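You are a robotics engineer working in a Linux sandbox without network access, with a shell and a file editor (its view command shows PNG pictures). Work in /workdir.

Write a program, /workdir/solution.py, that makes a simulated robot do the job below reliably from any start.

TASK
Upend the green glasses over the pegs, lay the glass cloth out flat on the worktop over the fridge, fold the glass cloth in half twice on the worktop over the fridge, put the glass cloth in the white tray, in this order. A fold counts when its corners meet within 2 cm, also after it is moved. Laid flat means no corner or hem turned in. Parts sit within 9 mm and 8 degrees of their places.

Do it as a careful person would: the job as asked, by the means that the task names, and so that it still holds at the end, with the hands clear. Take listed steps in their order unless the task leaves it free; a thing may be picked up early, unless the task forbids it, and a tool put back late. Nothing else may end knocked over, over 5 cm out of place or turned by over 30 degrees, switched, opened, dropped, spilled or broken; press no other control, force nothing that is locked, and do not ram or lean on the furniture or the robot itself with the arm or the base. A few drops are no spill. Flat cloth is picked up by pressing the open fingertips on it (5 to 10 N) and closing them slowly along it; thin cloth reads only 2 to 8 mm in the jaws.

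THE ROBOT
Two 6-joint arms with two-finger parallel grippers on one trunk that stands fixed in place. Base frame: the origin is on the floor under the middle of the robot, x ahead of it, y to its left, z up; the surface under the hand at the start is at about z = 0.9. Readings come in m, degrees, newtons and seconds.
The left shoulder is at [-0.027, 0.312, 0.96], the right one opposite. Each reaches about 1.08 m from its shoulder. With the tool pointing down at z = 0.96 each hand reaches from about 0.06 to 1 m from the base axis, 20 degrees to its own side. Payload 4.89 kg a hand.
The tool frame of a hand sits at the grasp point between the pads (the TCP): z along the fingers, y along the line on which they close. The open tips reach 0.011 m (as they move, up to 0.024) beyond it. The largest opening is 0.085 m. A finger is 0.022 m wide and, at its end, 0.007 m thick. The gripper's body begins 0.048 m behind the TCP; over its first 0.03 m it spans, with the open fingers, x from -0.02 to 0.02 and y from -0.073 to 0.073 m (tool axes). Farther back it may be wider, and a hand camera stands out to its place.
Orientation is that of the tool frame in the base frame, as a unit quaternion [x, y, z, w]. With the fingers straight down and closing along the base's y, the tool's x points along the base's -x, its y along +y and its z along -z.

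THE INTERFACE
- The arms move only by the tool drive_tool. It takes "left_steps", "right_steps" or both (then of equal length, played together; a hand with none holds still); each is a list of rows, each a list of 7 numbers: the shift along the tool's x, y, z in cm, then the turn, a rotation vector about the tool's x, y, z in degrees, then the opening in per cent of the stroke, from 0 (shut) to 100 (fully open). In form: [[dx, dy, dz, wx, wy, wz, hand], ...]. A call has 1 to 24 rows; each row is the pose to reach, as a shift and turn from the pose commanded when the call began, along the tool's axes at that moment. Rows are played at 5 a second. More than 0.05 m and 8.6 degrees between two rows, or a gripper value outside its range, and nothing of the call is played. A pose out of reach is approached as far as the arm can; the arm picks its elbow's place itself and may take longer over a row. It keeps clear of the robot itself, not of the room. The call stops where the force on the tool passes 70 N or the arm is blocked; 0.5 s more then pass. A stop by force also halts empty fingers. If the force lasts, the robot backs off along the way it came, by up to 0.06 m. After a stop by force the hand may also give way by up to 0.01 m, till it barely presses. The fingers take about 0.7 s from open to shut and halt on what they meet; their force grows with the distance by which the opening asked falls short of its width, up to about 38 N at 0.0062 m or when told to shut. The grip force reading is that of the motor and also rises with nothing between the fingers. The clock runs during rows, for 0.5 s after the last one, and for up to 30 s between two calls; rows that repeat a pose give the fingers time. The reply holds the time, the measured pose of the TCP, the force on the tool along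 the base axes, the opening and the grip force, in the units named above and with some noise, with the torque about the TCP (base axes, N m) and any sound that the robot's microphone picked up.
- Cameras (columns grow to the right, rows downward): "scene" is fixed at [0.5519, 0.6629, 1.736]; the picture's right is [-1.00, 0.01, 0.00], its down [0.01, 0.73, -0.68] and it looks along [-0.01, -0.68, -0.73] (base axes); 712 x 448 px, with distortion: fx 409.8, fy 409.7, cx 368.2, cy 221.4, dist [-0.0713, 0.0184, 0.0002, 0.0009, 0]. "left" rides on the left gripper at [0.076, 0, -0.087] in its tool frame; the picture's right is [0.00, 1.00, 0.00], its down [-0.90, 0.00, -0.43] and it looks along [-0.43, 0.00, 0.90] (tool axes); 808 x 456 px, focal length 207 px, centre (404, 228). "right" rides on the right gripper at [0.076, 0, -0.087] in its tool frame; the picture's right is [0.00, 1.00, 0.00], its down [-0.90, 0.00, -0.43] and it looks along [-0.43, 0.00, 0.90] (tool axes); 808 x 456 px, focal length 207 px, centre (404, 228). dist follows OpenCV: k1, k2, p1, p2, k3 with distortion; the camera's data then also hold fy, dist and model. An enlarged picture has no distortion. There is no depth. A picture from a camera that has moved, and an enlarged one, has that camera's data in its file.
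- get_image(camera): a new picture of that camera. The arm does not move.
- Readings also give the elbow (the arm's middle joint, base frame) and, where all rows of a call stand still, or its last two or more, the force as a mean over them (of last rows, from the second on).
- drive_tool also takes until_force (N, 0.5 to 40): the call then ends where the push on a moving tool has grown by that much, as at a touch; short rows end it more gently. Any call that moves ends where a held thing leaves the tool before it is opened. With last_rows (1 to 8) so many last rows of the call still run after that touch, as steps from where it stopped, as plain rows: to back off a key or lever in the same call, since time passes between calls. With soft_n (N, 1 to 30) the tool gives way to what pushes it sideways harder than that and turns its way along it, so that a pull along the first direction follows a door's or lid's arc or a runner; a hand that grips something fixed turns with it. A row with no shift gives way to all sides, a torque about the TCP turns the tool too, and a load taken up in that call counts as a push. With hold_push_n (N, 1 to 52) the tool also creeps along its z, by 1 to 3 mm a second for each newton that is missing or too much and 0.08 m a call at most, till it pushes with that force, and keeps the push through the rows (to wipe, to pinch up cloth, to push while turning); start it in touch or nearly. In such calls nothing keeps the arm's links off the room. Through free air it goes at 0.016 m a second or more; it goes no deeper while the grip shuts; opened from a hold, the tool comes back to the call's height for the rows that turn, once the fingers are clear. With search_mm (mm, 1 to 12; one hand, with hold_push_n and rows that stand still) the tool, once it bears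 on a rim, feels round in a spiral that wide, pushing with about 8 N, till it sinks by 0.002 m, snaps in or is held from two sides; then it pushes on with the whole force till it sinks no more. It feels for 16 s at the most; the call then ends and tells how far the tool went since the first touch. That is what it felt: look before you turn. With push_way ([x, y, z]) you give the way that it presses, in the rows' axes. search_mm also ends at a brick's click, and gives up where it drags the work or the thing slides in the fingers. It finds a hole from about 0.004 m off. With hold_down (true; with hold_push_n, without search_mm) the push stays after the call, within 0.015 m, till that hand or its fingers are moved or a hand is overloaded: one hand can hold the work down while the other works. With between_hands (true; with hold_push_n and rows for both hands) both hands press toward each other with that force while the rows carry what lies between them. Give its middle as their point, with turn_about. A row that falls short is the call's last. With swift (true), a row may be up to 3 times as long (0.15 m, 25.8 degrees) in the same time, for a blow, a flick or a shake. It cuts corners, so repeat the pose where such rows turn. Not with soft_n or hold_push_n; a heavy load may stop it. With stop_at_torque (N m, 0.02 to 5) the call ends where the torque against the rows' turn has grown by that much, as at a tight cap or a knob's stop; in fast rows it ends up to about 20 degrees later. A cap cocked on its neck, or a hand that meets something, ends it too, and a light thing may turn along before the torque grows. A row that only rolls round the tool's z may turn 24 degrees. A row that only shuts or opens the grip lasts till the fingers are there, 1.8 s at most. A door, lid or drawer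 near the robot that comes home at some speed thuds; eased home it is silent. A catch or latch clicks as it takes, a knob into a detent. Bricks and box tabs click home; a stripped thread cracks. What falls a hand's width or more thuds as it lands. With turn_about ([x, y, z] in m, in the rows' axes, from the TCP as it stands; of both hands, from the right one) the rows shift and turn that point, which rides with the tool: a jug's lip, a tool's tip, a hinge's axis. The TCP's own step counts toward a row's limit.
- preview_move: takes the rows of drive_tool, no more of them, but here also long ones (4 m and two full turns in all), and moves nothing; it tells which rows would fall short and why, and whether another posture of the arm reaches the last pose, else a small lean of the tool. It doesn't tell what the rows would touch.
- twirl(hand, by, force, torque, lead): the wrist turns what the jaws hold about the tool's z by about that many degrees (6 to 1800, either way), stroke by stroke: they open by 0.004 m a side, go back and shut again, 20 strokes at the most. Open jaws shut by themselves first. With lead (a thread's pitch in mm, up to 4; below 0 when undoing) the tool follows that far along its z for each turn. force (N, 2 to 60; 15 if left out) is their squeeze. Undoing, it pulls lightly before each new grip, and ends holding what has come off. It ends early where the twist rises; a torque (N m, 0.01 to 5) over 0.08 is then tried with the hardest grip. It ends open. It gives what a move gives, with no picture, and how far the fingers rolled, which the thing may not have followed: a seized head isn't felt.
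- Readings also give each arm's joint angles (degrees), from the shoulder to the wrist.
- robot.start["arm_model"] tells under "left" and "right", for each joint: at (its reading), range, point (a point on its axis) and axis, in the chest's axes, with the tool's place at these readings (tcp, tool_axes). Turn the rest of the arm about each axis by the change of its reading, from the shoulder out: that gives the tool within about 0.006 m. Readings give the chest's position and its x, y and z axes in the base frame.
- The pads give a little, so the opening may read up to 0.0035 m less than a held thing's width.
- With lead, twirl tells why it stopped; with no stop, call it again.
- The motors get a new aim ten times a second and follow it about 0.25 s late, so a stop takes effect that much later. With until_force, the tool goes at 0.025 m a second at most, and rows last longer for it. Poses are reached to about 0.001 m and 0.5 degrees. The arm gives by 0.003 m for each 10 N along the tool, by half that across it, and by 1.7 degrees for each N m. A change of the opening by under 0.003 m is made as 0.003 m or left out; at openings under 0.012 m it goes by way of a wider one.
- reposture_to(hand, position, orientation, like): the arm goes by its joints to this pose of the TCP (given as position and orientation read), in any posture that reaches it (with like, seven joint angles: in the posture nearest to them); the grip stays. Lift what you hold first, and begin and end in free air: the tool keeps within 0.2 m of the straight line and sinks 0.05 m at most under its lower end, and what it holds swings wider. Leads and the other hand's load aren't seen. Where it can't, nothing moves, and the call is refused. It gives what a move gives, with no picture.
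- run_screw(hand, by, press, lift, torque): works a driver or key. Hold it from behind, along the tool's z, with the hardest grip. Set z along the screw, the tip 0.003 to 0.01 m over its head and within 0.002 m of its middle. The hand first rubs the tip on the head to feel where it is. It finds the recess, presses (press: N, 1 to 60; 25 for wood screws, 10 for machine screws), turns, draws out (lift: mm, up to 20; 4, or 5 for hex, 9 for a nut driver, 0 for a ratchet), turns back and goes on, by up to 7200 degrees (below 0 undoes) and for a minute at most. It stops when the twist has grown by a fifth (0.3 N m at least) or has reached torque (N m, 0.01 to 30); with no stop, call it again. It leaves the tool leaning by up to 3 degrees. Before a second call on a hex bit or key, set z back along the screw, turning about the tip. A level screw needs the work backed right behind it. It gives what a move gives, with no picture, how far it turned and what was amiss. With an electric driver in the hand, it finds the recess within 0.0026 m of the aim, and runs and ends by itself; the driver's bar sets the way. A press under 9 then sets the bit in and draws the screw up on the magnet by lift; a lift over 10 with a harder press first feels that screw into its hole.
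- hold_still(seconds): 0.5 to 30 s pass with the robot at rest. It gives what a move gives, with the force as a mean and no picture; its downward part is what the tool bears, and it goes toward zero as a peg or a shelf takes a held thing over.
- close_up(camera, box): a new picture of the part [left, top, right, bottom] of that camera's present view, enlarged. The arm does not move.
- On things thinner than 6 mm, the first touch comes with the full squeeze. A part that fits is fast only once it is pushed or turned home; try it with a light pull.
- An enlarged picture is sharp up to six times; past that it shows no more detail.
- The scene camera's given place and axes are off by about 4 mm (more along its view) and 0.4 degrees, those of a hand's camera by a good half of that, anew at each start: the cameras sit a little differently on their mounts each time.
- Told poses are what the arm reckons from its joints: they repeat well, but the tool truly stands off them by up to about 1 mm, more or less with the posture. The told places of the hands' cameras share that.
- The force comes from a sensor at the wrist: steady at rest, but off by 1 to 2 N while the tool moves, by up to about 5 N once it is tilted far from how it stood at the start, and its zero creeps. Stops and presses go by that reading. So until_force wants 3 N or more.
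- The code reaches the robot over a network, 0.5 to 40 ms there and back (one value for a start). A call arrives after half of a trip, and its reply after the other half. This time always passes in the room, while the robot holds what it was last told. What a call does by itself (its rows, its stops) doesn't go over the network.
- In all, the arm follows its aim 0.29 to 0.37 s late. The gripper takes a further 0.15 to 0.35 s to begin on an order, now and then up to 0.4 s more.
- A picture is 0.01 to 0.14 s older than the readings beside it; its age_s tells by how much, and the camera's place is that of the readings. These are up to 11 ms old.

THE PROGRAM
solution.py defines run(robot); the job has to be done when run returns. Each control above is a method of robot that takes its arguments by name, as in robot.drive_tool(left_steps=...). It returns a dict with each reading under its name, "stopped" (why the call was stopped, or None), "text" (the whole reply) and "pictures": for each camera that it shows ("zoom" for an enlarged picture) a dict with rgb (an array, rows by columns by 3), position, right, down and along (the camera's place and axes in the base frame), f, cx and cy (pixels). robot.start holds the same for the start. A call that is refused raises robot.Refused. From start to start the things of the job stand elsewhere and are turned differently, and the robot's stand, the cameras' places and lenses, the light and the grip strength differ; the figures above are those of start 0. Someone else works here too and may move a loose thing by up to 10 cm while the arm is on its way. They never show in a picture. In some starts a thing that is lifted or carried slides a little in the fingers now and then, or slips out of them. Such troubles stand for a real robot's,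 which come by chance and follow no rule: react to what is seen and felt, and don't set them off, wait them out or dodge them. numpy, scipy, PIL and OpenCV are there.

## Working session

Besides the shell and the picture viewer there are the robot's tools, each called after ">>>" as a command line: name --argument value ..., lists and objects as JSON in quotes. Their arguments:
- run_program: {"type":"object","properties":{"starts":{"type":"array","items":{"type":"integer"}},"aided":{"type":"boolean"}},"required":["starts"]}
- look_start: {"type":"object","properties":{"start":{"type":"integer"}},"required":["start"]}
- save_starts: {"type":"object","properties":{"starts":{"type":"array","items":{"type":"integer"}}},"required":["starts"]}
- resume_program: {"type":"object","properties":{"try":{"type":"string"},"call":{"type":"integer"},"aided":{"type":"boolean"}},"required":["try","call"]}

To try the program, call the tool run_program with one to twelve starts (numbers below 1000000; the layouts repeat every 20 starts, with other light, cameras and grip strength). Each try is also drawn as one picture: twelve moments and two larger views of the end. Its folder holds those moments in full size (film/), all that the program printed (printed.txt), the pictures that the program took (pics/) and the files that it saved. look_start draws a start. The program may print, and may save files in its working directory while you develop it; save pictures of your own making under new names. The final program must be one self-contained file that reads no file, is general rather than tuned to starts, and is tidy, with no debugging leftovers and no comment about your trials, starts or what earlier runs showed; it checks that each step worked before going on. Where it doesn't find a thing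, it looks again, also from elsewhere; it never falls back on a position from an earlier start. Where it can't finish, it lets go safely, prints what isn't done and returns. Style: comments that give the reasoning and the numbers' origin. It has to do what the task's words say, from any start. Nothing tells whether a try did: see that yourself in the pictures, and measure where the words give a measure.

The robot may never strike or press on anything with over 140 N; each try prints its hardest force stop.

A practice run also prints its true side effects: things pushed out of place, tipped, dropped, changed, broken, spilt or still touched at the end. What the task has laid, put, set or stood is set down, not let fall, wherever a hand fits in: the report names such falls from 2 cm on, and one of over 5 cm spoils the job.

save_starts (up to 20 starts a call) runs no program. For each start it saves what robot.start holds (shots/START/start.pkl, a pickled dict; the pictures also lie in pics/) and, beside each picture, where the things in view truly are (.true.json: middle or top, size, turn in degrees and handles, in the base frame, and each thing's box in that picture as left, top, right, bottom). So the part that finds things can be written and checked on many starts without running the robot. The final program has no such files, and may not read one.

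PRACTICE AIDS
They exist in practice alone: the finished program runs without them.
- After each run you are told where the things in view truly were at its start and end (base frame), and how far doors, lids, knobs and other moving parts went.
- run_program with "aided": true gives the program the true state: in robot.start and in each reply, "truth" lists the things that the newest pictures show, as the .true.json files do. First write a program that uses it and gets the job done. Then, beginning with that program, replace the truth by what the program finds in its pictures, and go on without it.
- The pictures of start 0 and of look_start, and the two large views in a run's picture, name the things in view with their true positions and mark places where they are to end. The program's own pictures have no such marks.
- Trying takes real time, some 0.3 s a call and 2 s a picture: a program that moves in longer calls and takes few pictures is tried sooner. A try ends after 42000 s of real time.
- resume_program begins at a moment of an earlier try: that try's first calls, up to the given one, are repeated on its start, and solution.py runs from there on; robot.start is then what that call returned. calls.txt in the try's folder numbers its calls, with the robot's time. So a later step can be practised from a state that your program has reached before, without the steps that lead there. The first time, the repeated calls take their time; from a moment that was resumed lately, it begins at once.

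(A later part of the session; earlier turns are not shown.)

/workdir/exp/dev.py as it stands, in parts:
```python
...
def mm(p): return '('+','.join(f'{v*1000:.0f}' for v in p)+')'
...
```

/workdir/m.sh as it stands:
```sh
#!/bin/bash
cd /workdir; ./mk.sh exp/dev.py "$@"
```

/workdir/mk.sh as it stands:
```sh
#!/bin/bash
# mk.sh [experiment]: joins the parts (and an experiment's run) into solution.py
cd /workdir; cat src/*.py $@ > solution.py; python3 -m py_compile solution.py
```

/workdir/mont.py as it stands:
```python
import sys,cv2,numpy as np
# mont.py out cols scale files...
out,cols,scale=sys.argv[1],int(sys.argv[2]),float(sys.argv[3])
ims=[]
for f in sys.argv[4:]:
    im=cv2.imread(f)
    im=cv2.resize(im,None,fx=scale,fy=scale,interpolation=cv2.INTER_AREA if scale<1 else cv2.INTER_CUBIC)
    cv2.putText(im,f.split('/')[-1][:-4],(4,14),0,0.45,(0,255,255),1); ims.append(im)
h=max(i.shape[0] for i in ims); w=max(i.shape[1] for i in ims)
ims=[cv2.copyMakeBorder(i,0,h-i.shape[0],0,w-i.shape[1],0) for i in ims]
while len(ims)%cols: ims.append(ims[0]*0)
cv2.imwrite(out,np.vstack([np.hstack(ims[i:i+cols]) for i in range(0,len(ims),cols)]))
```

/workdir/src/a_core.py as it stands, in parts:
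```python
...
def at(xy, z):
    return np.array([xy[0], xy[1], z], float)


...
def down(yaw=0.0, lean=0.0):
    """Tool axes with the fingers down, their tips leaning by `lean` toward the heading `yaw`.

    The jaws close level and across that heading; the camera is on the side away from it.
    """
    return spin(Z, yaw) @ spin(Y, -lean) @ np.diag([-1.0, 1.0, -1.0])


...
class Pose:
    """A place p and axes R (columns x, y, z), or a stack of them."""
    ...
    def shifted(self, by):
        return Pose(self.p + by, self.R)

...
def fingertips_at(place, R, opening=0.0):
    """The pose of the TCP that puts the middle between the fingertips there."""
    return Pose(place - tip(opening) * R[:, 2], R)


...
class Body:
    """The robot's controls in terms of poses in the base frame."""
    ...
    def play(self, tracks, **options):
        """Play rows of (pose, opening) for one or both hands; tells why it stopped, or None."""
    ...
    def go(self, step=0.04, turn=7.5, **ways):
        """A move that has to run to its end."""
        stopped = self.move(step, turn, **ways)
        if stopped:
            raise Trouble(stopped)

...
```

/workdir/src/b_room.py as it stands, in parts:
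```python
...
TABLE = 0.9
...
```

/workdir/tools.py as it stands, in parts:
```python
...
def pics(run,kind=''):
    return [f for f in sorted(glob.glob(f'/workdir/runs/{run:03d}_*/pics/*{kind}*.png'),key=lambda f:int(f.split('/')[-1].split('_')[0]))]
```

View /workdir/v/m.png

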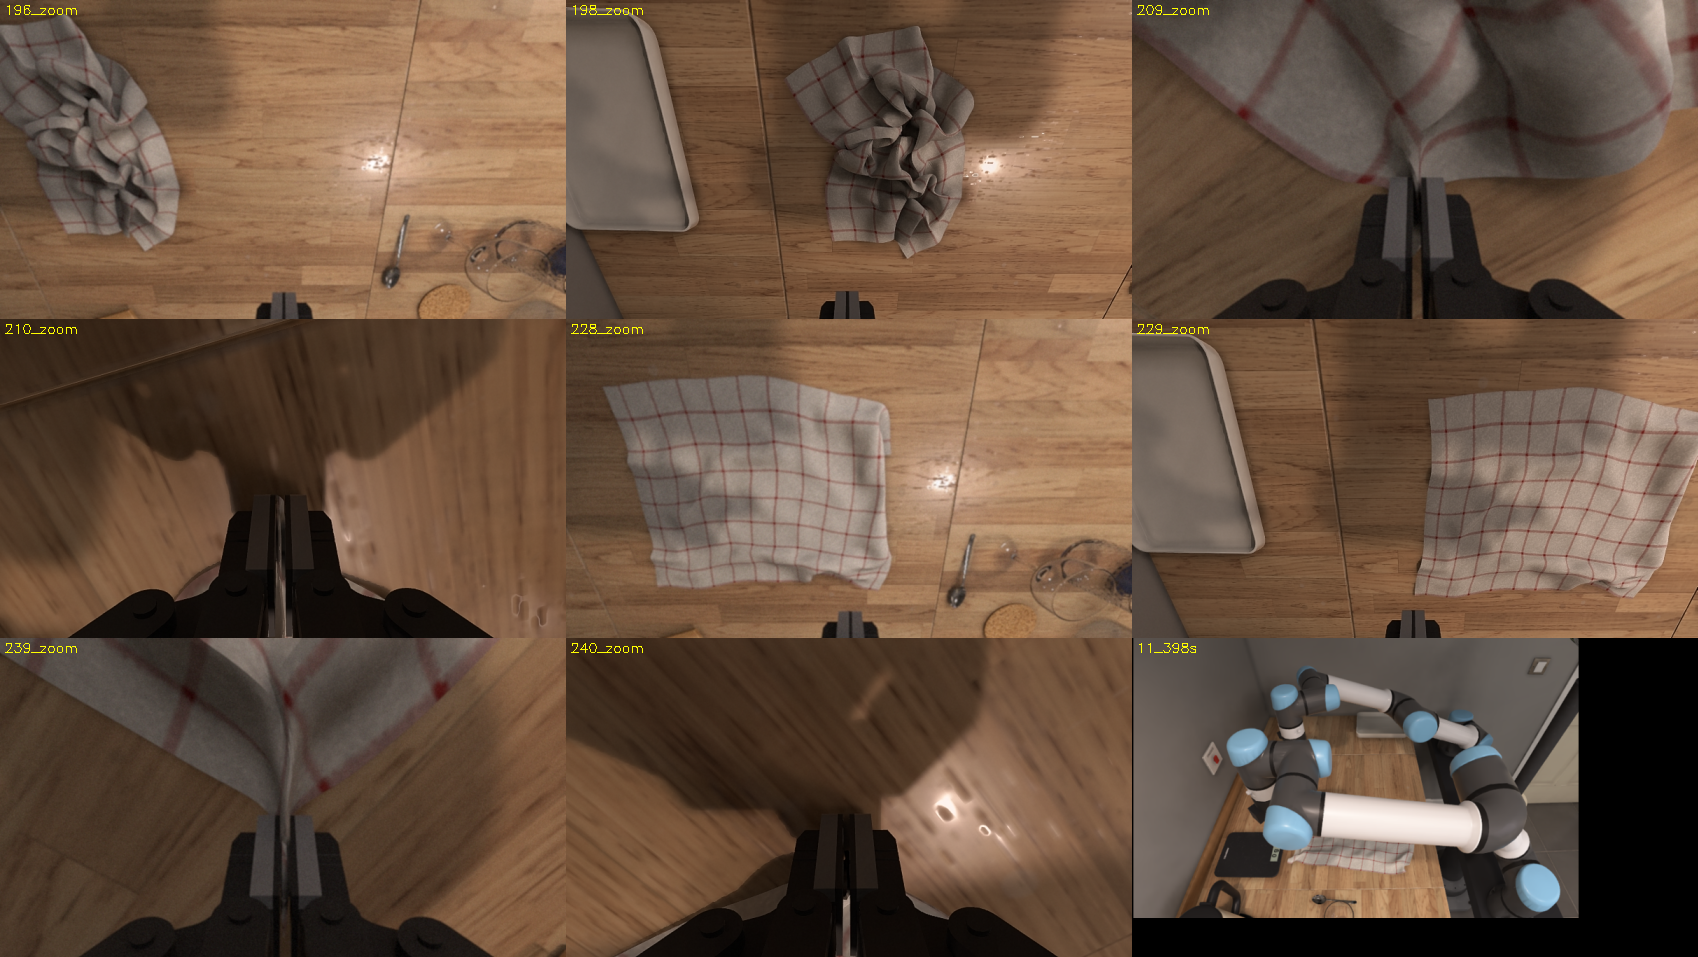

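```bash
cd /workdir && for r in 009 012 013; do echo == $r; cut -c1-170 runs/${r}_start0/printed.txt | head -50; done; sed -n '/^def run/,$p' runs/013_start0/solution.py; ls exp
```

```text
== 009
   truth {'centre': [0.473, -0.271, 0.916], 'top_z': 0.948, 'own_corners': [[0.364, -0.347, 0.901], [0.594, -0.361, 0.903], [0.588, -0.199, 0.901], [0.357, -0.215, 0.901]
286.2 above  L p=[ 0.386 -0.335  0.927] w=0.0355 F=[0.9 1.4 0. ] g=0.1 R p=[ 0.631 -0.3    1.17 ] w=0.0601 F=[ 0.2  0.6 -0.1] g=0.0
290.6 pinch  L p=[ 0.387 -0.335  0.925] w=0.002 F=[0.1 0.2 6.6] g=34.5 R p=[ 0.631 -0.3    1.17 ] w=0.0601 F=[0.3 0.3 0.2] g=0.0
293.7 aside  L p=[ 0.386 -0.226  1.022] w=0.002 F=[ 1.   0.5 -0.6] g=34.8 R p=[ 0.601 -0.321  1.1  ] w=0.0601 F=[0.3 0.4 0.3] g=0.1
   truth {'centre': [0.469, -0.25, 0.928], 'top_z': 1.023, 'own_corners': [[0.376, -0.246, 0.997], [0.595, -0.36, 0.903], [0.589, -0.199, 0.901], [0.355, -0.216, 0.901]],
295.8 above  L p=[ 0.386 -0.226  1.021] w=0.002 F=[ 0.9  1.  -0.7] g=35.2 R p=[ 0.572 -0.349  0.927] w=0.0359 F=[-0.3  0.   0.8] g=0.0
299.8 pinch  L p=[ 0.386 -0.226  1.021] w=0.002 F=[ 1.2  0.6 -0.9] g=34.2 R p=[ 0.573 -0.349  0.926] w=0.0023 F=[0.3 0.4 7. ] g=30.6
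306.1 up  L p=[0.598 0.239 1.269] w=0.0016 F=[ 0.5  1.2 -1. ] g=33.9 R p=[ 0.601 -0.06   1.266] w=0.0023 F=[ 0.6  0.1 -0.1] g=29.5
310.3 stretch stopped in row 13 (left hand): the force on the to L p=[0.598 0.28  1.269] w=0.0016 F=[ 0.9 -1.6 -1.6] g=34.0 R p=[ 0.601 -0.102  1.266] w=0.0023 F=[ 0.2  2
311.3 rest  L p=[0.598 0.28  1.269] w=0.0016 F=[ 1.  -1.7 -1.5] g=34.1 R p=[ 0.601 -0.102  1.266] w=0.0023 F=[ 0.4  2.6 -0.2] g=30.3
   truth {'centre': [0.627, 0.101, 1.143], 'top_z': 1.272, 'own_corners': [[0.574, 0.29, 1.244], [0.599, -0.109, 1.228], [0.638, -0.094, 0.972], [0.628, 0.331, 1.028]], '
316.8 lay  L p=[0.389 0.279 0.932] w=0.0016 F=[ 0.6 -0.3 -0.4] g=34.4 R p=[ 0.389 -0.096  0.933] w=0.0023 F=[0.4 0.5 0.4] g=29.8
   truth {'centre': [0.512, 0.098, 0.904], 'top_z': 0.933, 'own_corners': [[0.366, 0.29, 0.909], [0.387, -0.109, 0.901], [0.684, -0.102, 0.905], [0.623, 0.331, 0.901]], '
   truth {'centre': [0.51, 0.096, 0.902], 'top_z': 0.926, 'own_corners': [[0.356, 0.294, 0.901], [0.381, -0.122, 0.901], [0.683, -0.103, 0.905], [0.624, 0.33, 0.901]], 'l
== 012
   T 0.926 0.95 [0.356, 0.294, 0.901] [0.381, -0.122, 0.901] [0.683, -0.103, 0.905] [0.624, 0.33, 0.901]
(0, 24, 12, 32) w [2.3 1.6] [2.3 0. ] [2.3 0. ] corner [-16.  -6.  -2.] [-15. -21. -36.] F=-0.1 (right hand): the held thing left 
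(45, 11, 11, 44) w [2.7 1.6] [2.7 1.6] [2.7 1.6] corner [ 5. -6.  4.] [-0.  2.  2.] F=3.2   (left hand): the force on the to
(0, 12, 12, 40) w [3.1 0.8] [3.1 0.8] [2.7 0.8] corner [ 13. -18. -18.] [ -4. -18. -19.] F=5.2  (right hand): the force on the to
(45, 18, 18, 44) w [3.1 2.3] [2.7 2.3] [3.1 2.3] corner [  8.  -6. -16.] [ -7.  -8. -14.] F=3.6  (left hand): the force on the too
(90, 12, 8, 32) w [3.1 3.1] [2.7 3.1] [0.  3.1] corner [ -4.  10. -29.] [ 1.  1. -2.] F=-0.2  (left hand): the held thing left 
(0, 18, 12, 44) w [ 2.3 11.3] [ 2.3 11.3] [3.1 8.2] corner [ 12. -31. -13.] [ -8. -19.  26.] F=3.8   (right hand): the force on the t
(45, 21, 21, 30) w [2. 0.] [2. 0.] [2. 0.] corner [ -3.   4. -37.] [-22. -30. -58.] F=0.0  
(0, 24, 6, 32) w [0.8 3.1] [0.8 2.7] [0.8 2.7] corner [-38.  -2. -56.] [  6. -34. -22.] F=-0.1  
(0, 30, 12, 44) w [2.3 6.2] [2.3 2.3] [2.3 2.3] corner [  3. -16. -22.] [ -4. -24. -11.] F=3.3  (right hand): the force on the to
(90, 12, 12, 40) w [2.7 3.1] [2.7 2.7] [2.7 3.1] corner [-23.   8.  -9.] [-13.   2.   1.] F=1.0  
(45, 7, 7, 32) w [3.5 2.3] [2.7 2. ] [3.1 2. ] corner [  5.   1. -11.] [  6. -10.  -4.] F=3.7   (left hand): the force on the to
(0, 8, 12, 32) w [3.1 3.1] [2.3 2.7] [2.7 3.1] corner [  1. -23. -13.] [ -9. -30.   7.] F=3.2  (left hand): the force on the too
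   T 0.93 0.88 [0.482, 0.337, 0.901] [0.601, -0.067, 0.901] [0.856, 0.002, 0.904] [0.76, 0.38, 0.901]
== 013
   T 0.926 0.95 [0.356, 0.294, 0.901] [0.381, -0.122, 0.901] [0.683, -0.103, 0.905] [0.624, 0.33, 0.901]
339 pinch  L [0.616 0.316 0.925] w=3.5 F=[-0.2 -4.5  8.1] R [ 0.671 -0.091  0.926] w=2.7 F=[-1.7  6.1  5.9]
343 up  L [0.499 0.281 1.266] w=2.7 F=[-0.3  0.8 -1. ] R [ 0.499 -0.102  1.267] w=1.6 F=[ 0.2  0.2 -0.1]
345 stretch stopped in row 7 (left hand): the force on the tool changed  L [0.499 0.294 1.266] w=2.7 F=[ 0.3 -0.8 -0.5] R [ 0.5   -0.114  1.267] w=1.6 F=[-0.1  1.5  0. ]
346 rest  L [0.499 0.294 1.266] w=2.7 F=[ 0.3 -0.6 -0.6] R [ 0.5   -0.114  1.267] w=1.6 F=[-0.2  1.4  0. ]
   T 1.255 0.13 [0.476, 0.325, 0.965] [0.506, -0.097, 0.948] [0.495, -0.117, 1.253] [0.499, 0.293, 1.243]
354 lay  L [0.702 0.291 0.932] w=2.7 F=[-0.3  0.5 -0.6] R [ 0.698 -0.112  0.93 ] w=1.6 F=[-0.3  0.3  0.1]
   T 0.921 0.97 [0.415, 0.318, 0.901] [0.42, -0.112, 0.901] [0.694, -0.115, 0.917] [0.702, 0.291, 0.909]
   T 0.922 0.99 [0.415, 0.318, 0.901] [0.42, -0.112, 0.901] [0.716, -0.112, 0.922] [0.714, 0.303, 0.901]
   T 0.91 0.99 [0.415, 0.318, 0.901] [0.42, -0.112, 0.901] [0.725, -0.12, 0.907] [0.723, 0.305, 0.901]
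374 pinch  L [0.426 0.306 0.925] w=2.7 F=[ 1.4 -5.1  5.9] R [ 0.431 -0.101  0.926] w=2.3 F=[-0.3  5.9  7. ]
   T 0.915 0.97 [0.428, 0.308, 0.901] [0.429, -0.098, 0.904] [0.715, -0.125, 0.907] [0.707, 0.3, 0.901]
44.12465308156965 -45.418147822730646
381 fold  L [0.712 0.298 0.927] w=1.6 F=[-0.1  0.4  2.4] R [ 0.714 -0.111  0.929] w=0.8 F=[0.  0.8 3.5]
   T 0.919 0.47 [0.709, 0.301, 0.903] [0.712, -0.113, 0.903] [0.725, -0.123, 0.901] [0.711, 0.296, 0.9]
   T 0.92 0.48 [0.695, 0.308, 0.912] [0.701, -0.104, 0.903] [0.714, -0.115, 0.901] [0.704, 0.29, 0.9]
   T 0.918 0.54 [0.754, 0.321, 0.912] [0.762, -0.108, 0.904] [0.732, -0.121, 0.903] [0.72, 0.306, 0.901]
def run(robot):
    b=setup(robot); C=cloth_truth(b)
    b.move(right=Pose([0.65,-0.1,1.1],down()),left=Pose([0.62,0.3,1.1],down()))
    pl,dl=diag(C,3,2,0); pr,dr=diag(C,2,3,1)
    pinch2(b,dict(left=(pl,down(yaw_near(dl,0))),right=(pr,down(yaw_near(dr,0)))),w=0.044)
    Rl,Rr=down(-45),down(45)
    log(b,'up',along(b,[(0.6,0.1,1.05),(0.5,0.09,1.27)],0.19,Rl,Rr,step=0.03))
    half=stretch(b,(0.5,0.09,1.27),0.19,Rl,Rr)-0.003
    b.look('right'); cloth_truth(b)
    log(b,'lay',along(b,[(0.34,0.09,1.27),(0.63,0.09,0.98),(0.70,0.09,0.931)],half,Rl,Rr))
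    crop(b,'right'); cloth_truth(b)
    b.jaws(left=0.03,right=0.03); crop(b,'right'); cloth_truth(b)
    b.move(step=0.01,left=b.aim['left'].shifted([0.025,0.025,-0.003]),right=b.aim['right'].shifted([0.025,-0.025,-0.003])); lift(b)
    C=survey(b)
    pl,dl=diag(C,0,1,3); pr,dr=diag(C,1,0,2); yl,yr=yaw_near(dl,0),yaw_near(dr,0)
    b.move(right=Pose([0.42,-0.1,1.1],down(yr)),left=Pose([0.42,0.3,1.1],down(yl)))
    pinch2(b,dict(left=(pl,down(yl)),right=(pr,down(yr))),w=0.044)
    b.look('right'); cloth_truth(b)
    tl,el=diag(C,3,2,0); tr,er=diag(C,2,3,1)
    print(yl,yr)
    # left turns so that its outer finger comes to trail; right turns the other way round
    log(b,'fold',b.move(step=0.02,left=arc(pl,tl,yl,yl+90),right=arc(pr,tr,yr,yr+90)))
    crop(b,'right'); crop(b,'left'); cloth_truth(b)
    b.jaws(left=0.03,right=0.03); crop(b,'right'); crop(b,'left'); cloth_truth(b)
    b.move(step=0.01,left=b.aim['left'].shifted([0.025,0.025,-0.002]),right=b.aim['right'].shifted([0.025,-0.025,-0.002])); lift(b)
    C=survey(b)
dev.py
e1.py
e10.py
e11.py
e12.py
e13.py
e14.py
e15.py
e16.py
e17.py
e18.py
e19.py
e2.py
e20.py
e21.py
e22.py
e3.py
e4.py
e5.py
e6.py
e7.py
e8.py
e9.py
pre.py
pre2.py
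pre3.py
pre4.py
pre5.py
pre6.py
```

```bash
cd /workdir && python3 mont.py v/m.png 2 1.1 runs/033_start0/pics/{204_left,215_scene,218_scene,244_scene,247_scene}.png runs/033_start0/film/11_398s.png
```

```text
(no output)
```

View /workdir/v/m.png

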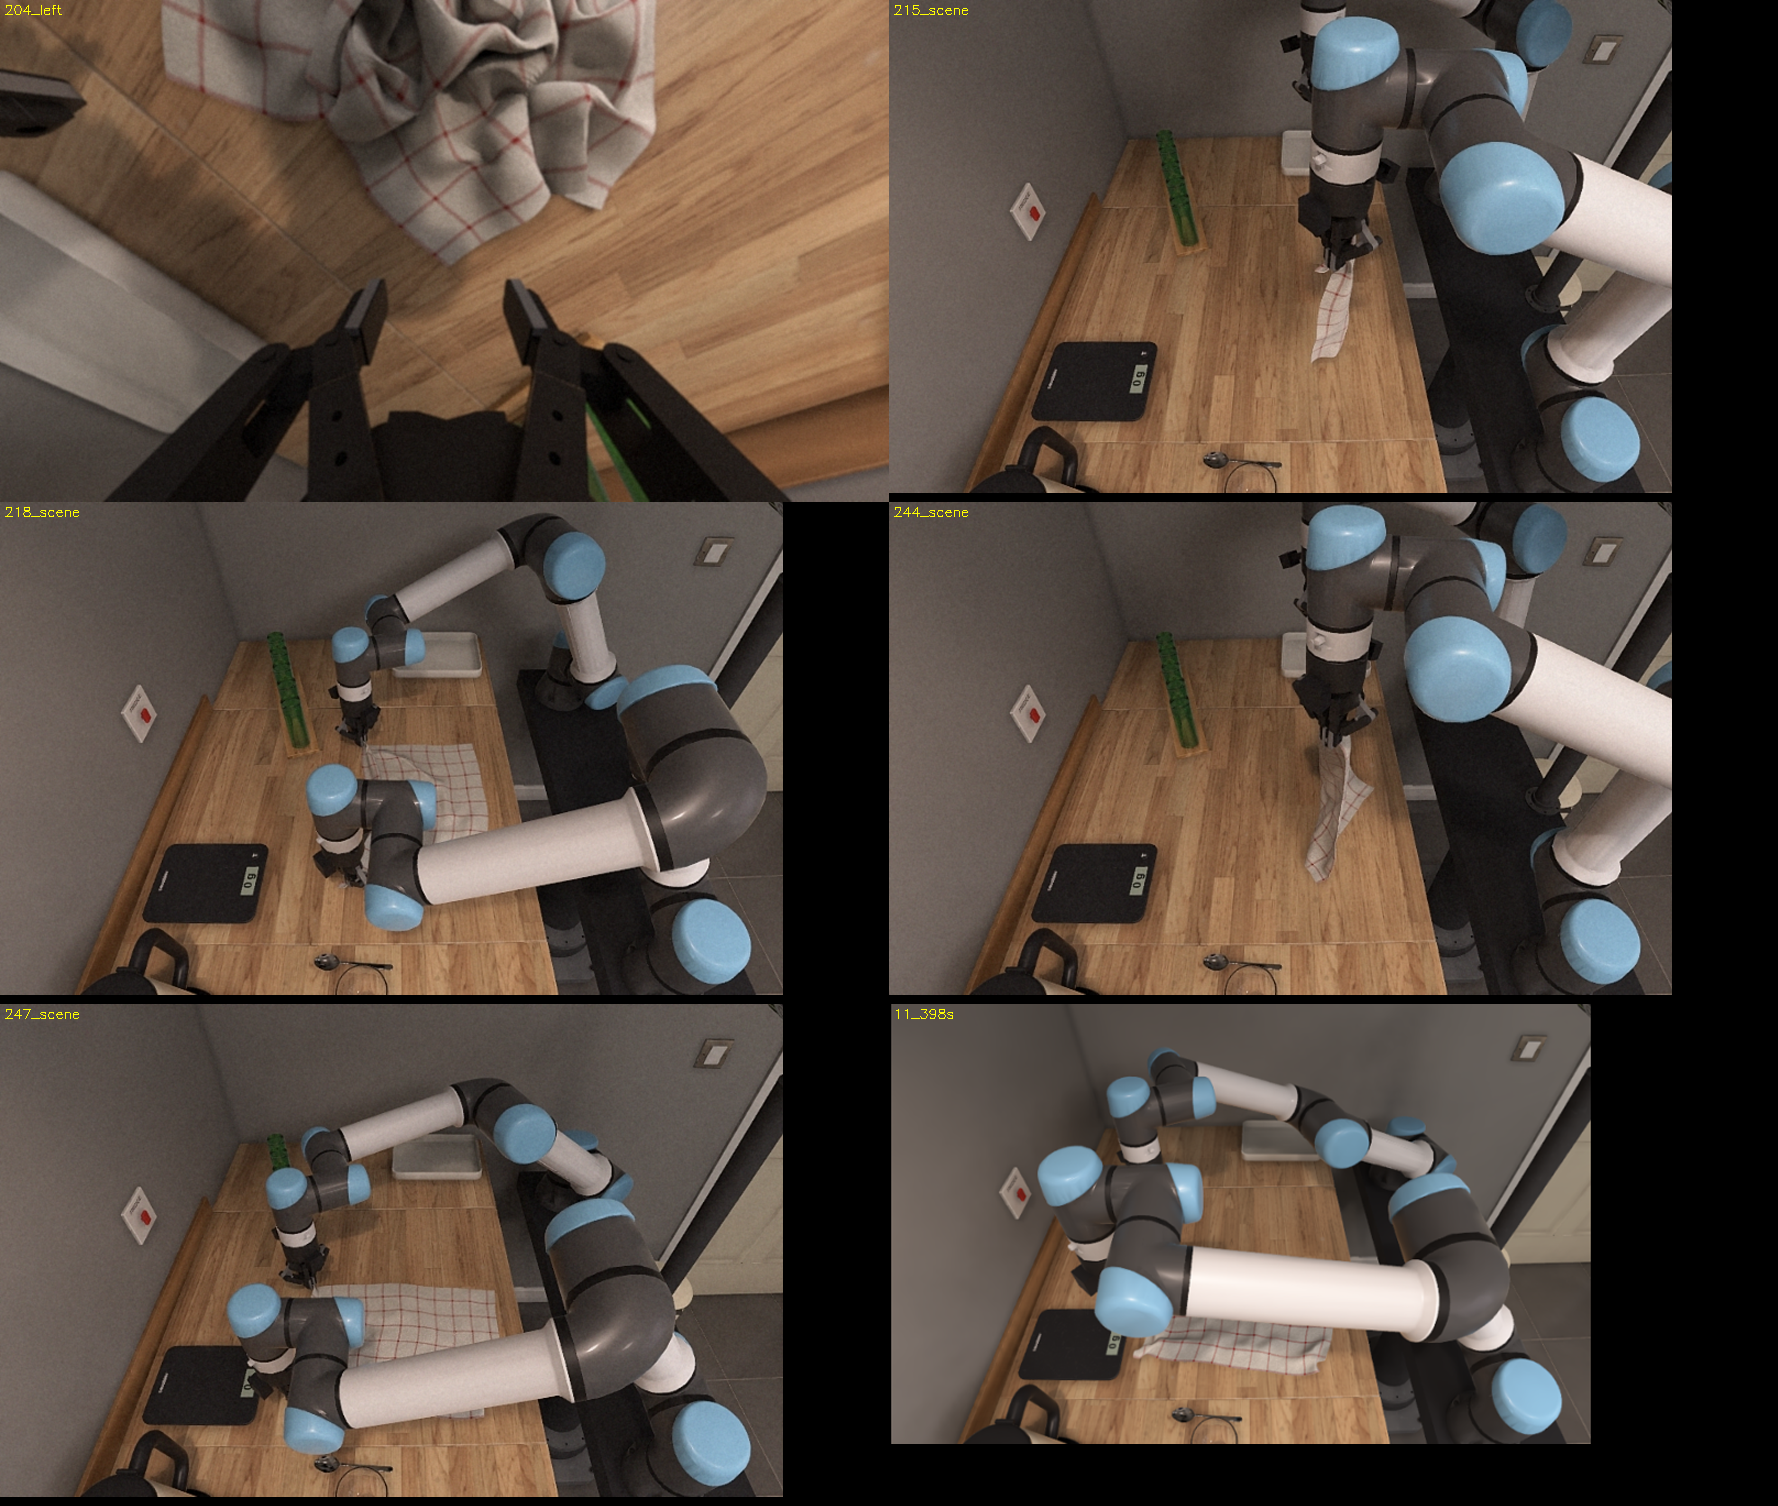

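```bash
cd /workdir
cut -c1-190 runs/029_start0/printed.txt; python3 mont.py v/m.png 3 0.62 $(python3 -c "
from tools import *
print(*pics(29,'zoom'))")
```

```text
363 survey  L (561,251,1240) w=0.0 R (541,-81,1219) w=0.0
   S 0.956 [0.43  0.312 0.437 0.31 ] [0.416 0.321] b1 a89 [ 0.411 -0.109] b3 a99 [ 0.722 -0.129] b0 a85 [0.726 0.308] b8 a90
   S 0.947 [0.434 0.308 0.432 0.314] [0.413 0.323] b4 a80 [ 0.415 -0.111] b2 a99 [ 0.722 -0.127] b-1 a90 [0.727 0.305] b7 a90
   T 0.91 0.99 [0.415, 0.318, 0.901] [0.42, -0.112, 0.901] [0.725, -0.12, 0.907] [0.723, 0.305, 0.901]
372 hover  L (437,-88,1024) w=64.4 R (703,-107,1023) w=64.4
384 pinch  L (442,-99,925) w=3.1 R (706,-98,926) w=9.4
   T pinched 0.927 0.89 (407,295,1) (435,-105,3) (710,-99,27) (715,293,1)
turn -86.27962066905133 0.13417123834287223
390 up  L (340,162,1373) w=2.7 R (337,-102,1371) w=3.1
   T hang 1.375 0.09 (331,160,41) (332,170,451) (326,-111,475) (307,-90,71)
395 lower  L (644,164,1107) w=2.7 R (644,-103,1108) w=3.1
   T laid 1.112 0.59 (400,158,6) (636,170,185) (633,-111,212) (441,-140,17)
398 return  L (459,149,981) w=2.7 R (496,-115,981) w=3.1
   T near 0.985 0.5 (399,158,5) (450,155,59) (485,-125,85) (441,-141,17)
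   T start 0.985 0.5 (399,158,5) (449,155,59) (485,-125,85) (441,-141,17)
span 0.26239842687473197 0.2683424766857444
401 down  L (416,143,929) w=2.7 R (461,-115,929) w=3.1
   T down 0.933 0.48 (390,152,8) (408,149,7) (450,-125,33) (444,-140,17)
      gap (18,-3,-1) (6,15,16)
404 open  L (416,144,926) w=49.5 R (461,-115,925) w=50.3
   T opened 0.931 0.48 (387,155,4) (405,150,3) (437,-123,27) (442,-142,16)
      gap (18,-5,-1) (-5,19,11)
   T released 0.931 0.48 (387,155,4) (405,150,3) (438,-126,26) (442,-142,16)
      gap (18,-5,-1) (-4,16,10)
410 pat  L (417,144,923) w=50.3 R (461,-115,925) w=49.9
   T patted 0.93 0.49 (387,161,3) (397,158,4) (421,-118,22) (427,-132,16)
      gap (10,-3,1) (-6,14,6)
415 survey  L (560,191,1237) w=0.0 R (539,-139,1219) w=0.0
   S 0.47 [0.298 0.203 0.327 0.219] [0.382 0.155] b2 a96 [ 0.417 -0.141] b5 a92 [ 0.62  -0.147] b-1 a80 [0.6   0.179] b1 a91
   S 0.465 [0.299 0.201 0.318 0.216] [0.386 0.153] b2 a95 [ 0.422 -0.144] b9 a92 [ 0.623 -0.143] b-1 a88 [0.6   0.175] b-1 a92
   T 0.93 0.49 [0.387, 0.161, 0.903] [0.397, 0.158, 0.904] [0.421, -0.119, 0.922] [0.427, -0.132, 0.916]
```

View /workdir/v/m.png

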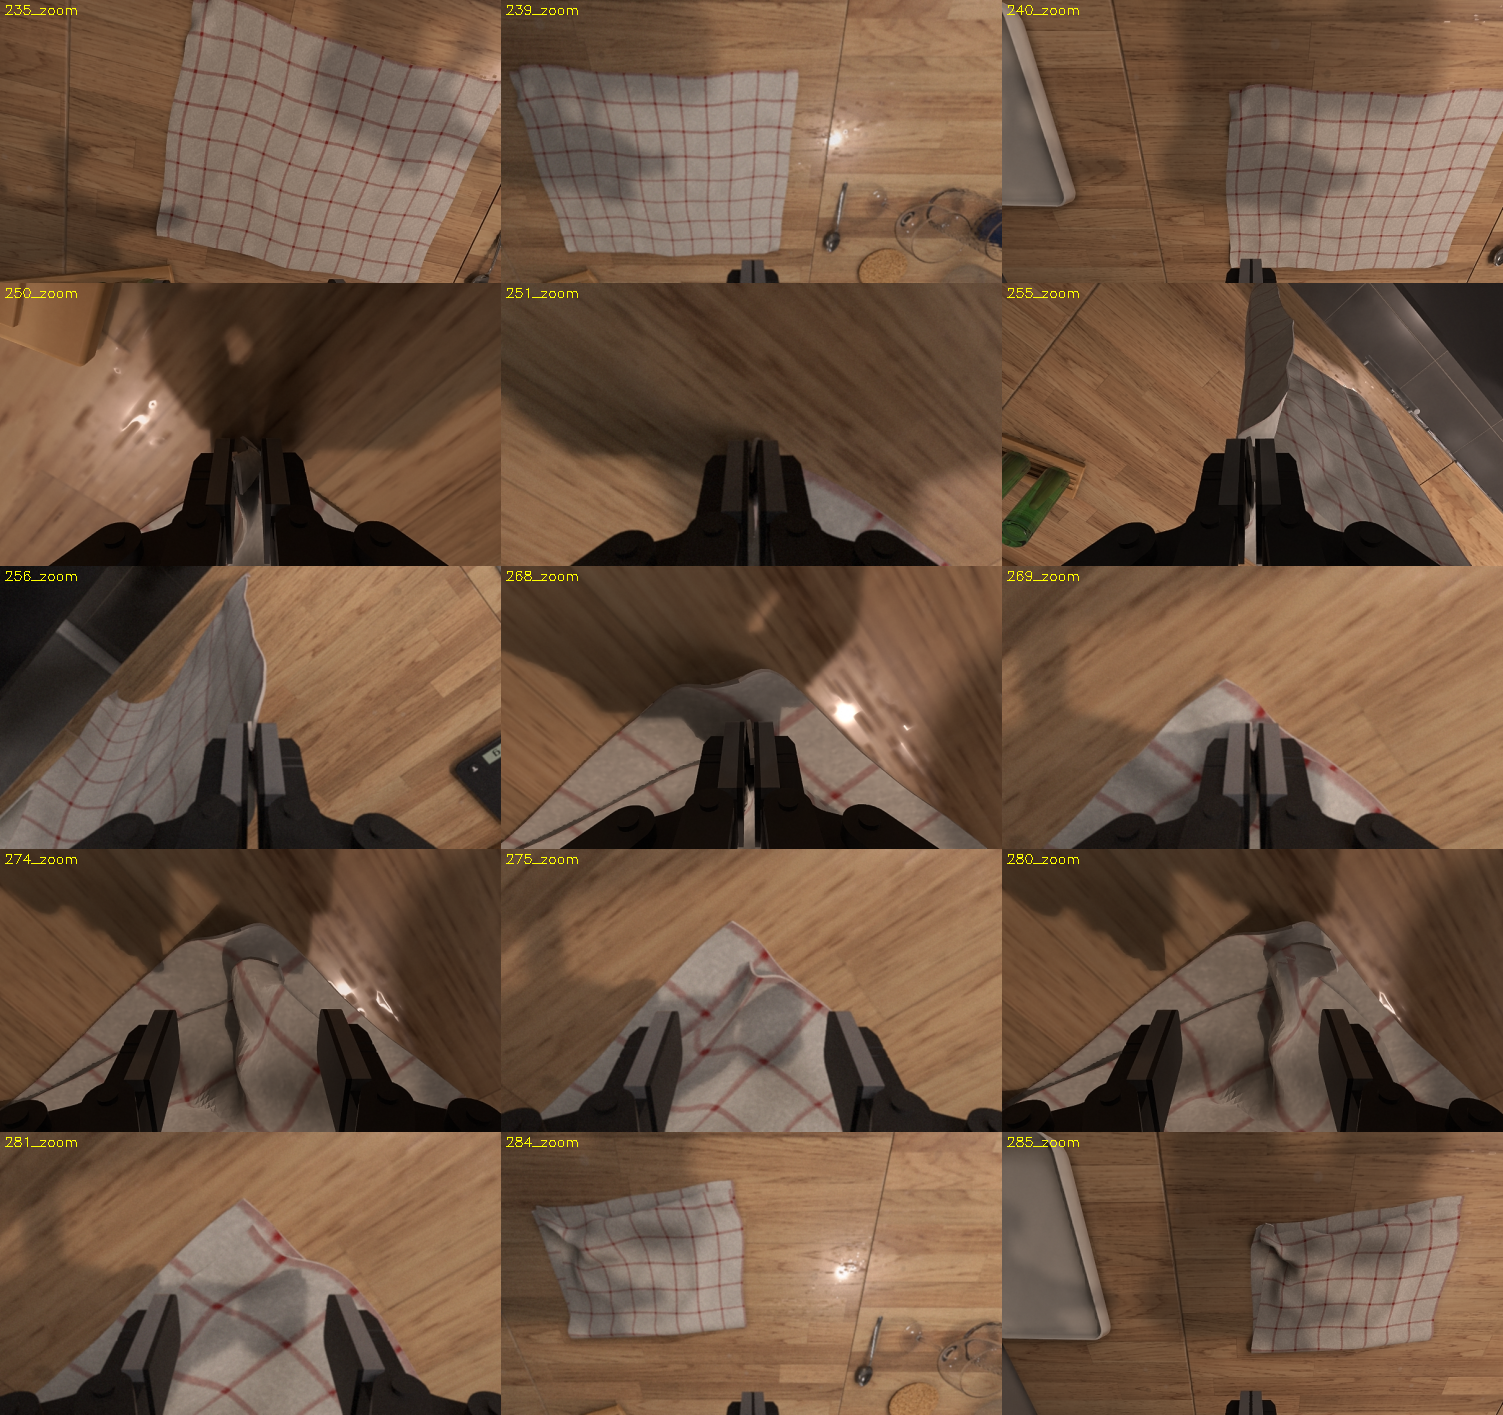

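```bash
cd /workdir && python3 -c "
import cv2
im=cv2.imread('runs/033_start0/film.png'); print(im.shape)
h=im.shape[0]; cv2.imwrite('v/m.png',im[int(h*.55):])"
```

```text
(1000, 1280, 3)
```

View /workdir/v/m.png

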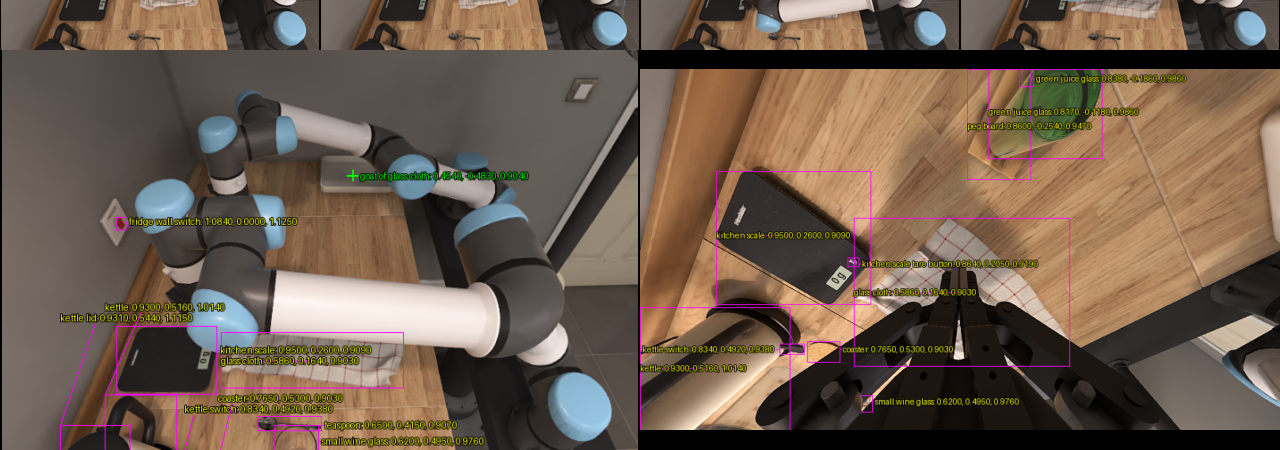

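```bash
cd /workdir && cat > exp/e23.py <<'E'
import time as _t
def run(robot):
    t0=_t.time(); b=Body(robot); b.opening['right']=0.02
    b.go(left=Pose([.45,.35,1.22],down()))
    b.go(right=[fingertips_at(at((.45,-.29),TABLE+up),down(),.02) for up in (.17,.025)])
    b.play({'right':[(b.aim['right'].shifted(l*Y),.02) for l in [0]*7+list(np.linspace(.01,.16,16))]},hold_push_n=3)
    b.go(right=b.aim['right'].shifted(.2*Z))
    print('wall',round(t0%10000),round(_t.time()%10000),'robot',b.last['time'])
E
./m.sh exp/e23.py
```

```text
(no output)
```

>>> run_program --starts '[1,2,3,4,5,6]' --aided true

```text
start 1: the program ran to its end; ended at 12 s after 4 calls; force stops 0; side effects: none; picture: runs/034_start1/film.png
truly, at the start (base frame, m): peg board middle [0.844, -0.355, 0.947], turned -86.0 degrees; green juice glass middle [0.727, -0.176, 0.97], turned -108.0 degrees; green juice glass middle [0.656, -0.282, 0.97], turned -66.0 degrees; green juice glass middle [0.716, -0.363, 0.97], turned -56.0 degrees; green juice glass middle [0.658, -0.448, 0.97], turned -85.0 degrees; green juice glass middle [0.699, -0.54, 0.97], turned -74.0 degrees; glass cloth middle [0.473, -0.271, 0.916], its own corners [[0.364, -0.347, 0.901], [0.594, -0.361, 0.903], [0.588, -0.199, 0.901], [0.357, -0.215, 0.901]], 28% lying open; worktop over the fridge top [0.57, 0.06, 0.9], turned -90.0 degrees; cloth tray top [0.477, -0.482, 0.904], turned 2.0 degrees; white tray middle [0.477, -0.482, 0.915], turned 2.0 degrees
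truly, at the end (base frame, m): peg board middle [0.844, -0.355, 0.947], turned -86.0 degrees; green juice glass middle [0.727, -0.176, 0.97], turned -108.0 degrees; green juice glass middle [0.656, -0.282, 0.97], turned -66.0 degrees; green juice glass middle [0.716, -0.363, 0.97], turned -56.0 degrees; green juice glass middle [0.658, -0.448, 0.97], turned -85.0 degrees; green juice glass middle [0.699, -0.54, 0.97], turned -74.0 degrees; glass cloth middle [0.468, -0.179, 0.913], its own corners [[0.33, -0.309, 0.901], [0.562, -0.329, 0.903], [0.646, -0.203, 0.908], [0.341, -0.154, 0.901]], 50% lying open; worktop over the fridge top [0.57, 0.06, 0.9], turned -90.0 degrees; cloth tray top [0.477, -0.482, 0.904], turned 2.0 degrees; small wine glass middle [0.62, 0.495, 0.976], turned -90.0 degrees; teaspoon middle [0.65, 0.415, 0.907], turned -4.0 degrees; dimpled highball glass middle [0.625, 0.61, 0.968], turned -70.0 degrees; white tray middle [0.477, -0.482, 0.915], turned 2.0 degrees
wall 606 645 robot 12.4

start 2: the program ran to its end; ended at 12 s after 4 calls; force stops 0; side effects: none; picture: runs/034_start2/film.png
truly, at the start (base frame, m): peg board middle [0.879, -0.278, 0.947], turned -88.0 degrees; green juice glass middle [0.625, -0.199, 0.97], turned -111.0 degrees; green juice glass middle [0.644, -0.282, 0.97], turned -70.0 degrees; green juice glass middle [0.738, -0.367, 0.97], turned -104.0 degrees; green juice glass middle [0.681, -0.446, 0.97], turned -92.0 degrees; green juice glass middle [0.687, -0.52, 0.97], turned -72.0 degrees; glass cloth middle [0.473, -0.271, 0.916], its own corners [[0.364, -0.347, 0.901], [0.594, -0.361, 0.903], [0.588, -0.199, 0.901], [0.357, -0.215, 0.901]], 28% lying open; worktop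 over the fridge top [0.57, 0.06, 0.9], turned -90.0 degrees; cloth tray top [0.485, -0.486, 0.904], turned 4.0 degrees; white tray middle [0.485, -0.486, 0.915], turned 4.0 degrees
truly, at the end (base frame, m): peg board middle [0.879, -0.278, 0.947], turned -88.0 degrees; green juice glass middle [0.625, -0.199, 0.97], turned -111.0 degrees; green juice glass middle [0.644, -0.282, 0.97], turned -70.0 degrees; green juice glass middle [0.738, -0.367, 0.97], turned -104.0 degrees; green juice glass middle [0.681, -0.446, 0.97], turned -92.0 degrees; green juice glass middle [0.687, -0.52, 0.97], turned -72.0 degrees; glass cloth middle [0.465, -0.163, 0.913], its own corners [[0.368, -0.282, 0.901], [0.537, -0.313, 0.903], [0.604, -0.196, 0.901], [0.348, -0.121, 0.901]], 40% lying open; worktop over the fridge top [0.57, 0.06, 0.9], turned -90.0 degrees; cloth tray top [0.485, -0.486, 0.904], turned 4.0 degrees; small wine glass middle [0.62, 0.495, 0.976], turned -90.0 degrees; teaspoon middle [0.65, 0.415, 0.907], turned -4.0 degrees; dimpled highball glass middle [0.625, 0.61, 0.968], turned -70.0 degrees; white tray middle [0.485, -0.486, 0.915], turned 4.0 degrees
wall 605 645 robot 12.1

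start 3: the program ran to its end; ended at 13 s after 4 calls; force stops 0; side effects: none; picture: runs/034_start3/film.png
truly, at the start (base frame, m): peg board middle [0.872, -0.247, 0.947], turned -78.0 degrees; green juice glass middle [0.712, -0.091, 0.97], turned -89.0 degrees; green juice glass middle [0.641, -0.271, 0.97], turned -94.0 degrees; green juice glass middle [0.694, -0.336, 0.97], turned -87.0 degrees; green juice glass middle [0.719, -0.447, 0.97], turned -81.0 degrees; green juice glass middle [0.706, -0.533, 0.97], turned -79.0 degrees; glass cloth middle [0.473, -0.271, 0.916], its own corners [[0.364, -0.347, 0.901], [0.594, -0.361, 0.903], [0.588, -0.199, 0.901], [0.357, -0.215, 0.901]], 28% lying open; worktop over the fridge top [0.57, 0.06, 0.9], turned -90.0 degrees; cloth tray top [0.494, -0.49, 0.904], turned -1.0 degrees; white tray middle [0.494, -0.49, 0.915], turned -1.0 degrees
truly, at the end (base frame, m): peg board middle [0.872, -0.247, 0.947], turned -78.0 degrees; green juice glass middle [0.712, -0.091, 0.97], turned -89.0 degrees; green juice glass middle [0.641, -0.271, 0.97], turned -94.0 degrees; green juice glass middle [0.694, -0.336, 0.97], turned -87.0 degrees; green juice glass middle [0.719, -0.447, 0.97], turned -81.0 degrees; green juice glass middle [0.706, -0.533, 0.97], turned -79.0 degrees; glass cloth middle [0.468, -0.185, 0.912], its own corners [[0.336, -0.313, 0.901], [0.557, -0.338, 0.903], [0.648, -0.208, 0.908], [0.345, -0.16, 0.901]], 50% lying open; worktop over the fridge top [0.57, 0.06, 0.9], turned -90.0 degrees; cloth tray top [0.494, -0.49, 0.904], turned -1.0 degrees; small wine glass middle [0.62, 0.495, 0.976], turned -90.0 degrees; teaspoon middle [0.65, 0.415, 0.907],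 turned -4.0 degrees; dimpled highball glass middle [0.625, 0.61, 0.968], turned -70.0 degrees; white tray middle [0.494, -0.49, 0.915], turned -1.0 degrees
wall 606 643 robot 12.6

start 4: the program ran to its end; ended at 13 s after 4 calls; force stops 0; side effects: none; picture: runs/034_start4/film.png
truly, at the start (base frame, m): peg board middle [0.8, -0.303, 0.947], turned -80.0 degrees; green juice glass middle [0.633, -0.139, 0.97], turned -89.0 degrees; green juice glass middle [0.636, -0.252, 0.97], turned -70.0 degrees; green juice glass middle [0.643, -0.331, 0.97], turned -106.0 degrees; green juice glass middle [0.671, -0.433, 0.97], turned -98.0 degrees; green juice glass middle [0.706, -0.538, 0.97], turned -93.0 degrees; glass cloth middle [0.473, -0.271, 0.916], its own corners [[0.364, -0.347, 0.901], [0.594, -0.361, 0.903], [0.588, -0.199, 0.901], [0.357, -0.215, 0.901]], 28% lying open; worktop over the fridge top [0.57, 0.06, 0.9], turned -90.0 degrees; cloth tray top [0.488, -0.484, 0.904], turned 3.0 degrees; white tray middle [0.488, -0.484, 0.915], turned 3.0 degrees
truly, at the end (base frame, m): peg board middle [0.8, -0.303, 0.947], turned -80.0 degrees; green juice glass middle [0.633, -0.139, 0.97], turned -89.0 degrees; green juice glass middle [0.636, -0.252, 0.97], turned -70.0 degrees; green juice glass middle [0.643, -0.331, 0.97], turned -106.0 degrees; green juice glass middle [0.671, -0.433, 0.97], turned -98.0 degrees; green juice glass middle [0.706, -0.538, 0.97], turned -93.0 degrees; glass cloth middle [0.469, -0.185, 0.914], its own corners [[0.347, -0.308, 0.901], [0.558, -0.34, 0.903], [0.647, -0.205, 0.901], [0.347, -0.154, 0.901]], 47% lying open; worktop over the fridge top [0.57, 0.06, 0.9], turned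 -90.0 degrees; cloth tray top [0.488, -0.484, 0.904], turned 3.0 degrees; small wine glass middle [0.62, 0.495, 0.976], turned -90.0 degrees; teaspoon middle [0.65, 0.415, 0.907], turned -4.0 degrees; dimpled highball glass middle [0.625, 0.61, 0.968], turned -70.0 degrees; white tray middle [0.488, -0.484, 0.915], turned 3.0 degrees
wall 605 643 robot 12.7

start 5: the program ran to its end; ended at 13 s after 4 calls; force stops 0; side effects: none; picture: runs/034_start5/film.png
truly, at the start (base frame, m): peg board middle [0.778, -0.285, 0.947], turned -85.0 degrees; green juice glass middle [0.666, -0.118, 0.97], turned -74.0 degrees; green juice glass middle [0.677, -0.292, 0.97], turned -89.0 degrees; green juice glass middle [0.66, -0.364, 0.97], turned -89.0 degrees; green juice glass middle [0.667, -0.443, 0.97], turned -97.0 degrees; green juice glass middle [0.699, -0.557, 0.97], turned -88.0 degrees; glass cloth middle [0.473, -0.271, 0.916], its own corners [[0.364, -0.347, 0.901], [0.594, -0.36, 0.903], [0.588, -0.198, 0.901], [0.357, -0.215, 0.901]], 28% lying open; worktop over the fridge top [0.57, 0.06, 0.9], turned -90.0 degrees; cloth tray top [0.481, -0.485, 0.904], turned 0.0 degrees; white tray middle [0.481, -0.485, 0.915], turned 0.0 degrees
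truly, at the end (base frame, m): peg board middle [0.778, -0.285, 0.947], turned -85.0 degrees; green juice glass middle [0.666, -0.118, 0.97], turned -74.0 degrees; green juice glass middle [0.677, -0.292, 0.97], turned -89.0 degrees; green juice glass middle [0.66, -0.364, 0.97], turned -89.0 degrees; green juice glass middle [0.667, -0.443, 0.97], turned -97.0 degrees; green juice glass middle [0.699, -0.557, 0.97], turned -88.0 degrees; glass cloth middle [0.47, -0.186, 0.913], its own corners [[0.352, -0.317, 0.901], [0.557, -0.339, 0.903], [0.655, -0.203, 0.908], [0.344, -0.163, 0.901]], 49% lying open; worktop over the fridge top [0.57, 0.06, 0.9], turned -90.0 degrees; cloth tray top [0.481, -0.485, 0.904], turned 0.0 degrees; small wine glass middle [0.62, 0.495, 0.976], turned -90.0 degrees; teaspoon middle [0.65, 0.415, 0.907], turned -4.0 degrees; dimpled highball glass middle [0.625, 0.61, 0.968], turned -70.0 degrees; white tray middle [0.481, -0.485, 0.915], turned 0.0 degrees
wall 607 643 robot 12.6

start 6: the program ran to its end; ended at 13 s after 4 calls; force stops 0; side effects: none; picture: runs/034_start6/film.png
truly, at the start (base frame, m): peg board middle [0.842, -0.25, 0.947], turned -95.0 degrees; green juice glass middle [0.573, -0.118, 0.97], turned -103.0 degrees; green juice glass middle [0.634, -0.285, 0.97], turned -99.0 degrees; green juice glass middle [0.738, -0.34, 0.97], turned -130.0 degrees; green juice glass middle [0.707, -0.425, 0.97], turned -96.0 degrees; green juice glass middle [0.742, -0.53, 0.97], turned -116.0 degrees; glass cloth middle [0.473, -0.271, 0.916], its own corners [[0.364, -0.347, 0.901], [0.594, -0.36, 0.903], [0.588, -0.198, 0.901], [0.357, -0.215, 0.901]], 28% lying open; worktop over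 the fridge top [0.57, 0.06, 0.9], turned -90.0 degrees; cloth tray top [0.48, -0.478, 0.904], turned 2.0 degrees; white tray middle [0.48, -0.478, 0.915], turned 2.0 degrees
truly, at the end (base frame, m): peg board middle [0.842, -0.25, 0.947], turned -95.0 degrees; green juice glass middle [0.573, -0.118, 0.97], turned -103.0 degrees; green juice glass middle [0.634, -0.285, 0.97], turned -99.0 degrees; green juice glass middle [0.738, -0.34, 0.97], turned -130.0 degrees; green juice glass middle [0.707, -0.425, 0.97], turned -96.0 degrees; green juice glass middle [0.742, -0.53, 0.97], turned -116.0 degrees; glass cloth middle [0.466, -0.183, 0.913], its own corners [[0.329, -0.31, 0.901], [0.56, -0.333, 0.903], [0.641, -0.202, 0.906], [0.342, -0.156, 0.901]], 46% lying open; worktop over the fridge top [0.57, 0.06, 0.9], turned -90.0 degrees; cloth tray top [0.48, -0.478, 0.904], turned 2.0 degrees; small wine glass middle [0.62, 0.495, 0.976], turned -90.0 degrees; teaspoon middle [0.65, 0.415, 0.907], turned -4.0 degrees; dimpled highball glass middle [0.625, 0.61, 0.968], turned -70.0 degrees; white tray middle [0.48, -0.478, 0.915], turned 2.0 degrees
wall 606 645 robot 12.5
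```

```bash
cd /workdir
python3 -c "
from tools import *
print(*[f.split('/')[-1] for f in pics(6)][:24])"; python3 mont.py v/m.png 2 1 $(python3 -c "
from tools import *
print(*pics(6)[:8])")
```

```text
000_scene.png 000_left.png 000_right.png 005_right.png 006_zoom.png 008_right.png 009_zoom.png 012_right.png 013_zoom.png 015_right.png 016_zoom.png 020_right.png 026_left.png 027_right.png 035_left.png 036_right.png 043_left.png 044_right.png 047_right.png 054_right.png 060_left.png 061_right.png 069_left.png 070_right.png
```

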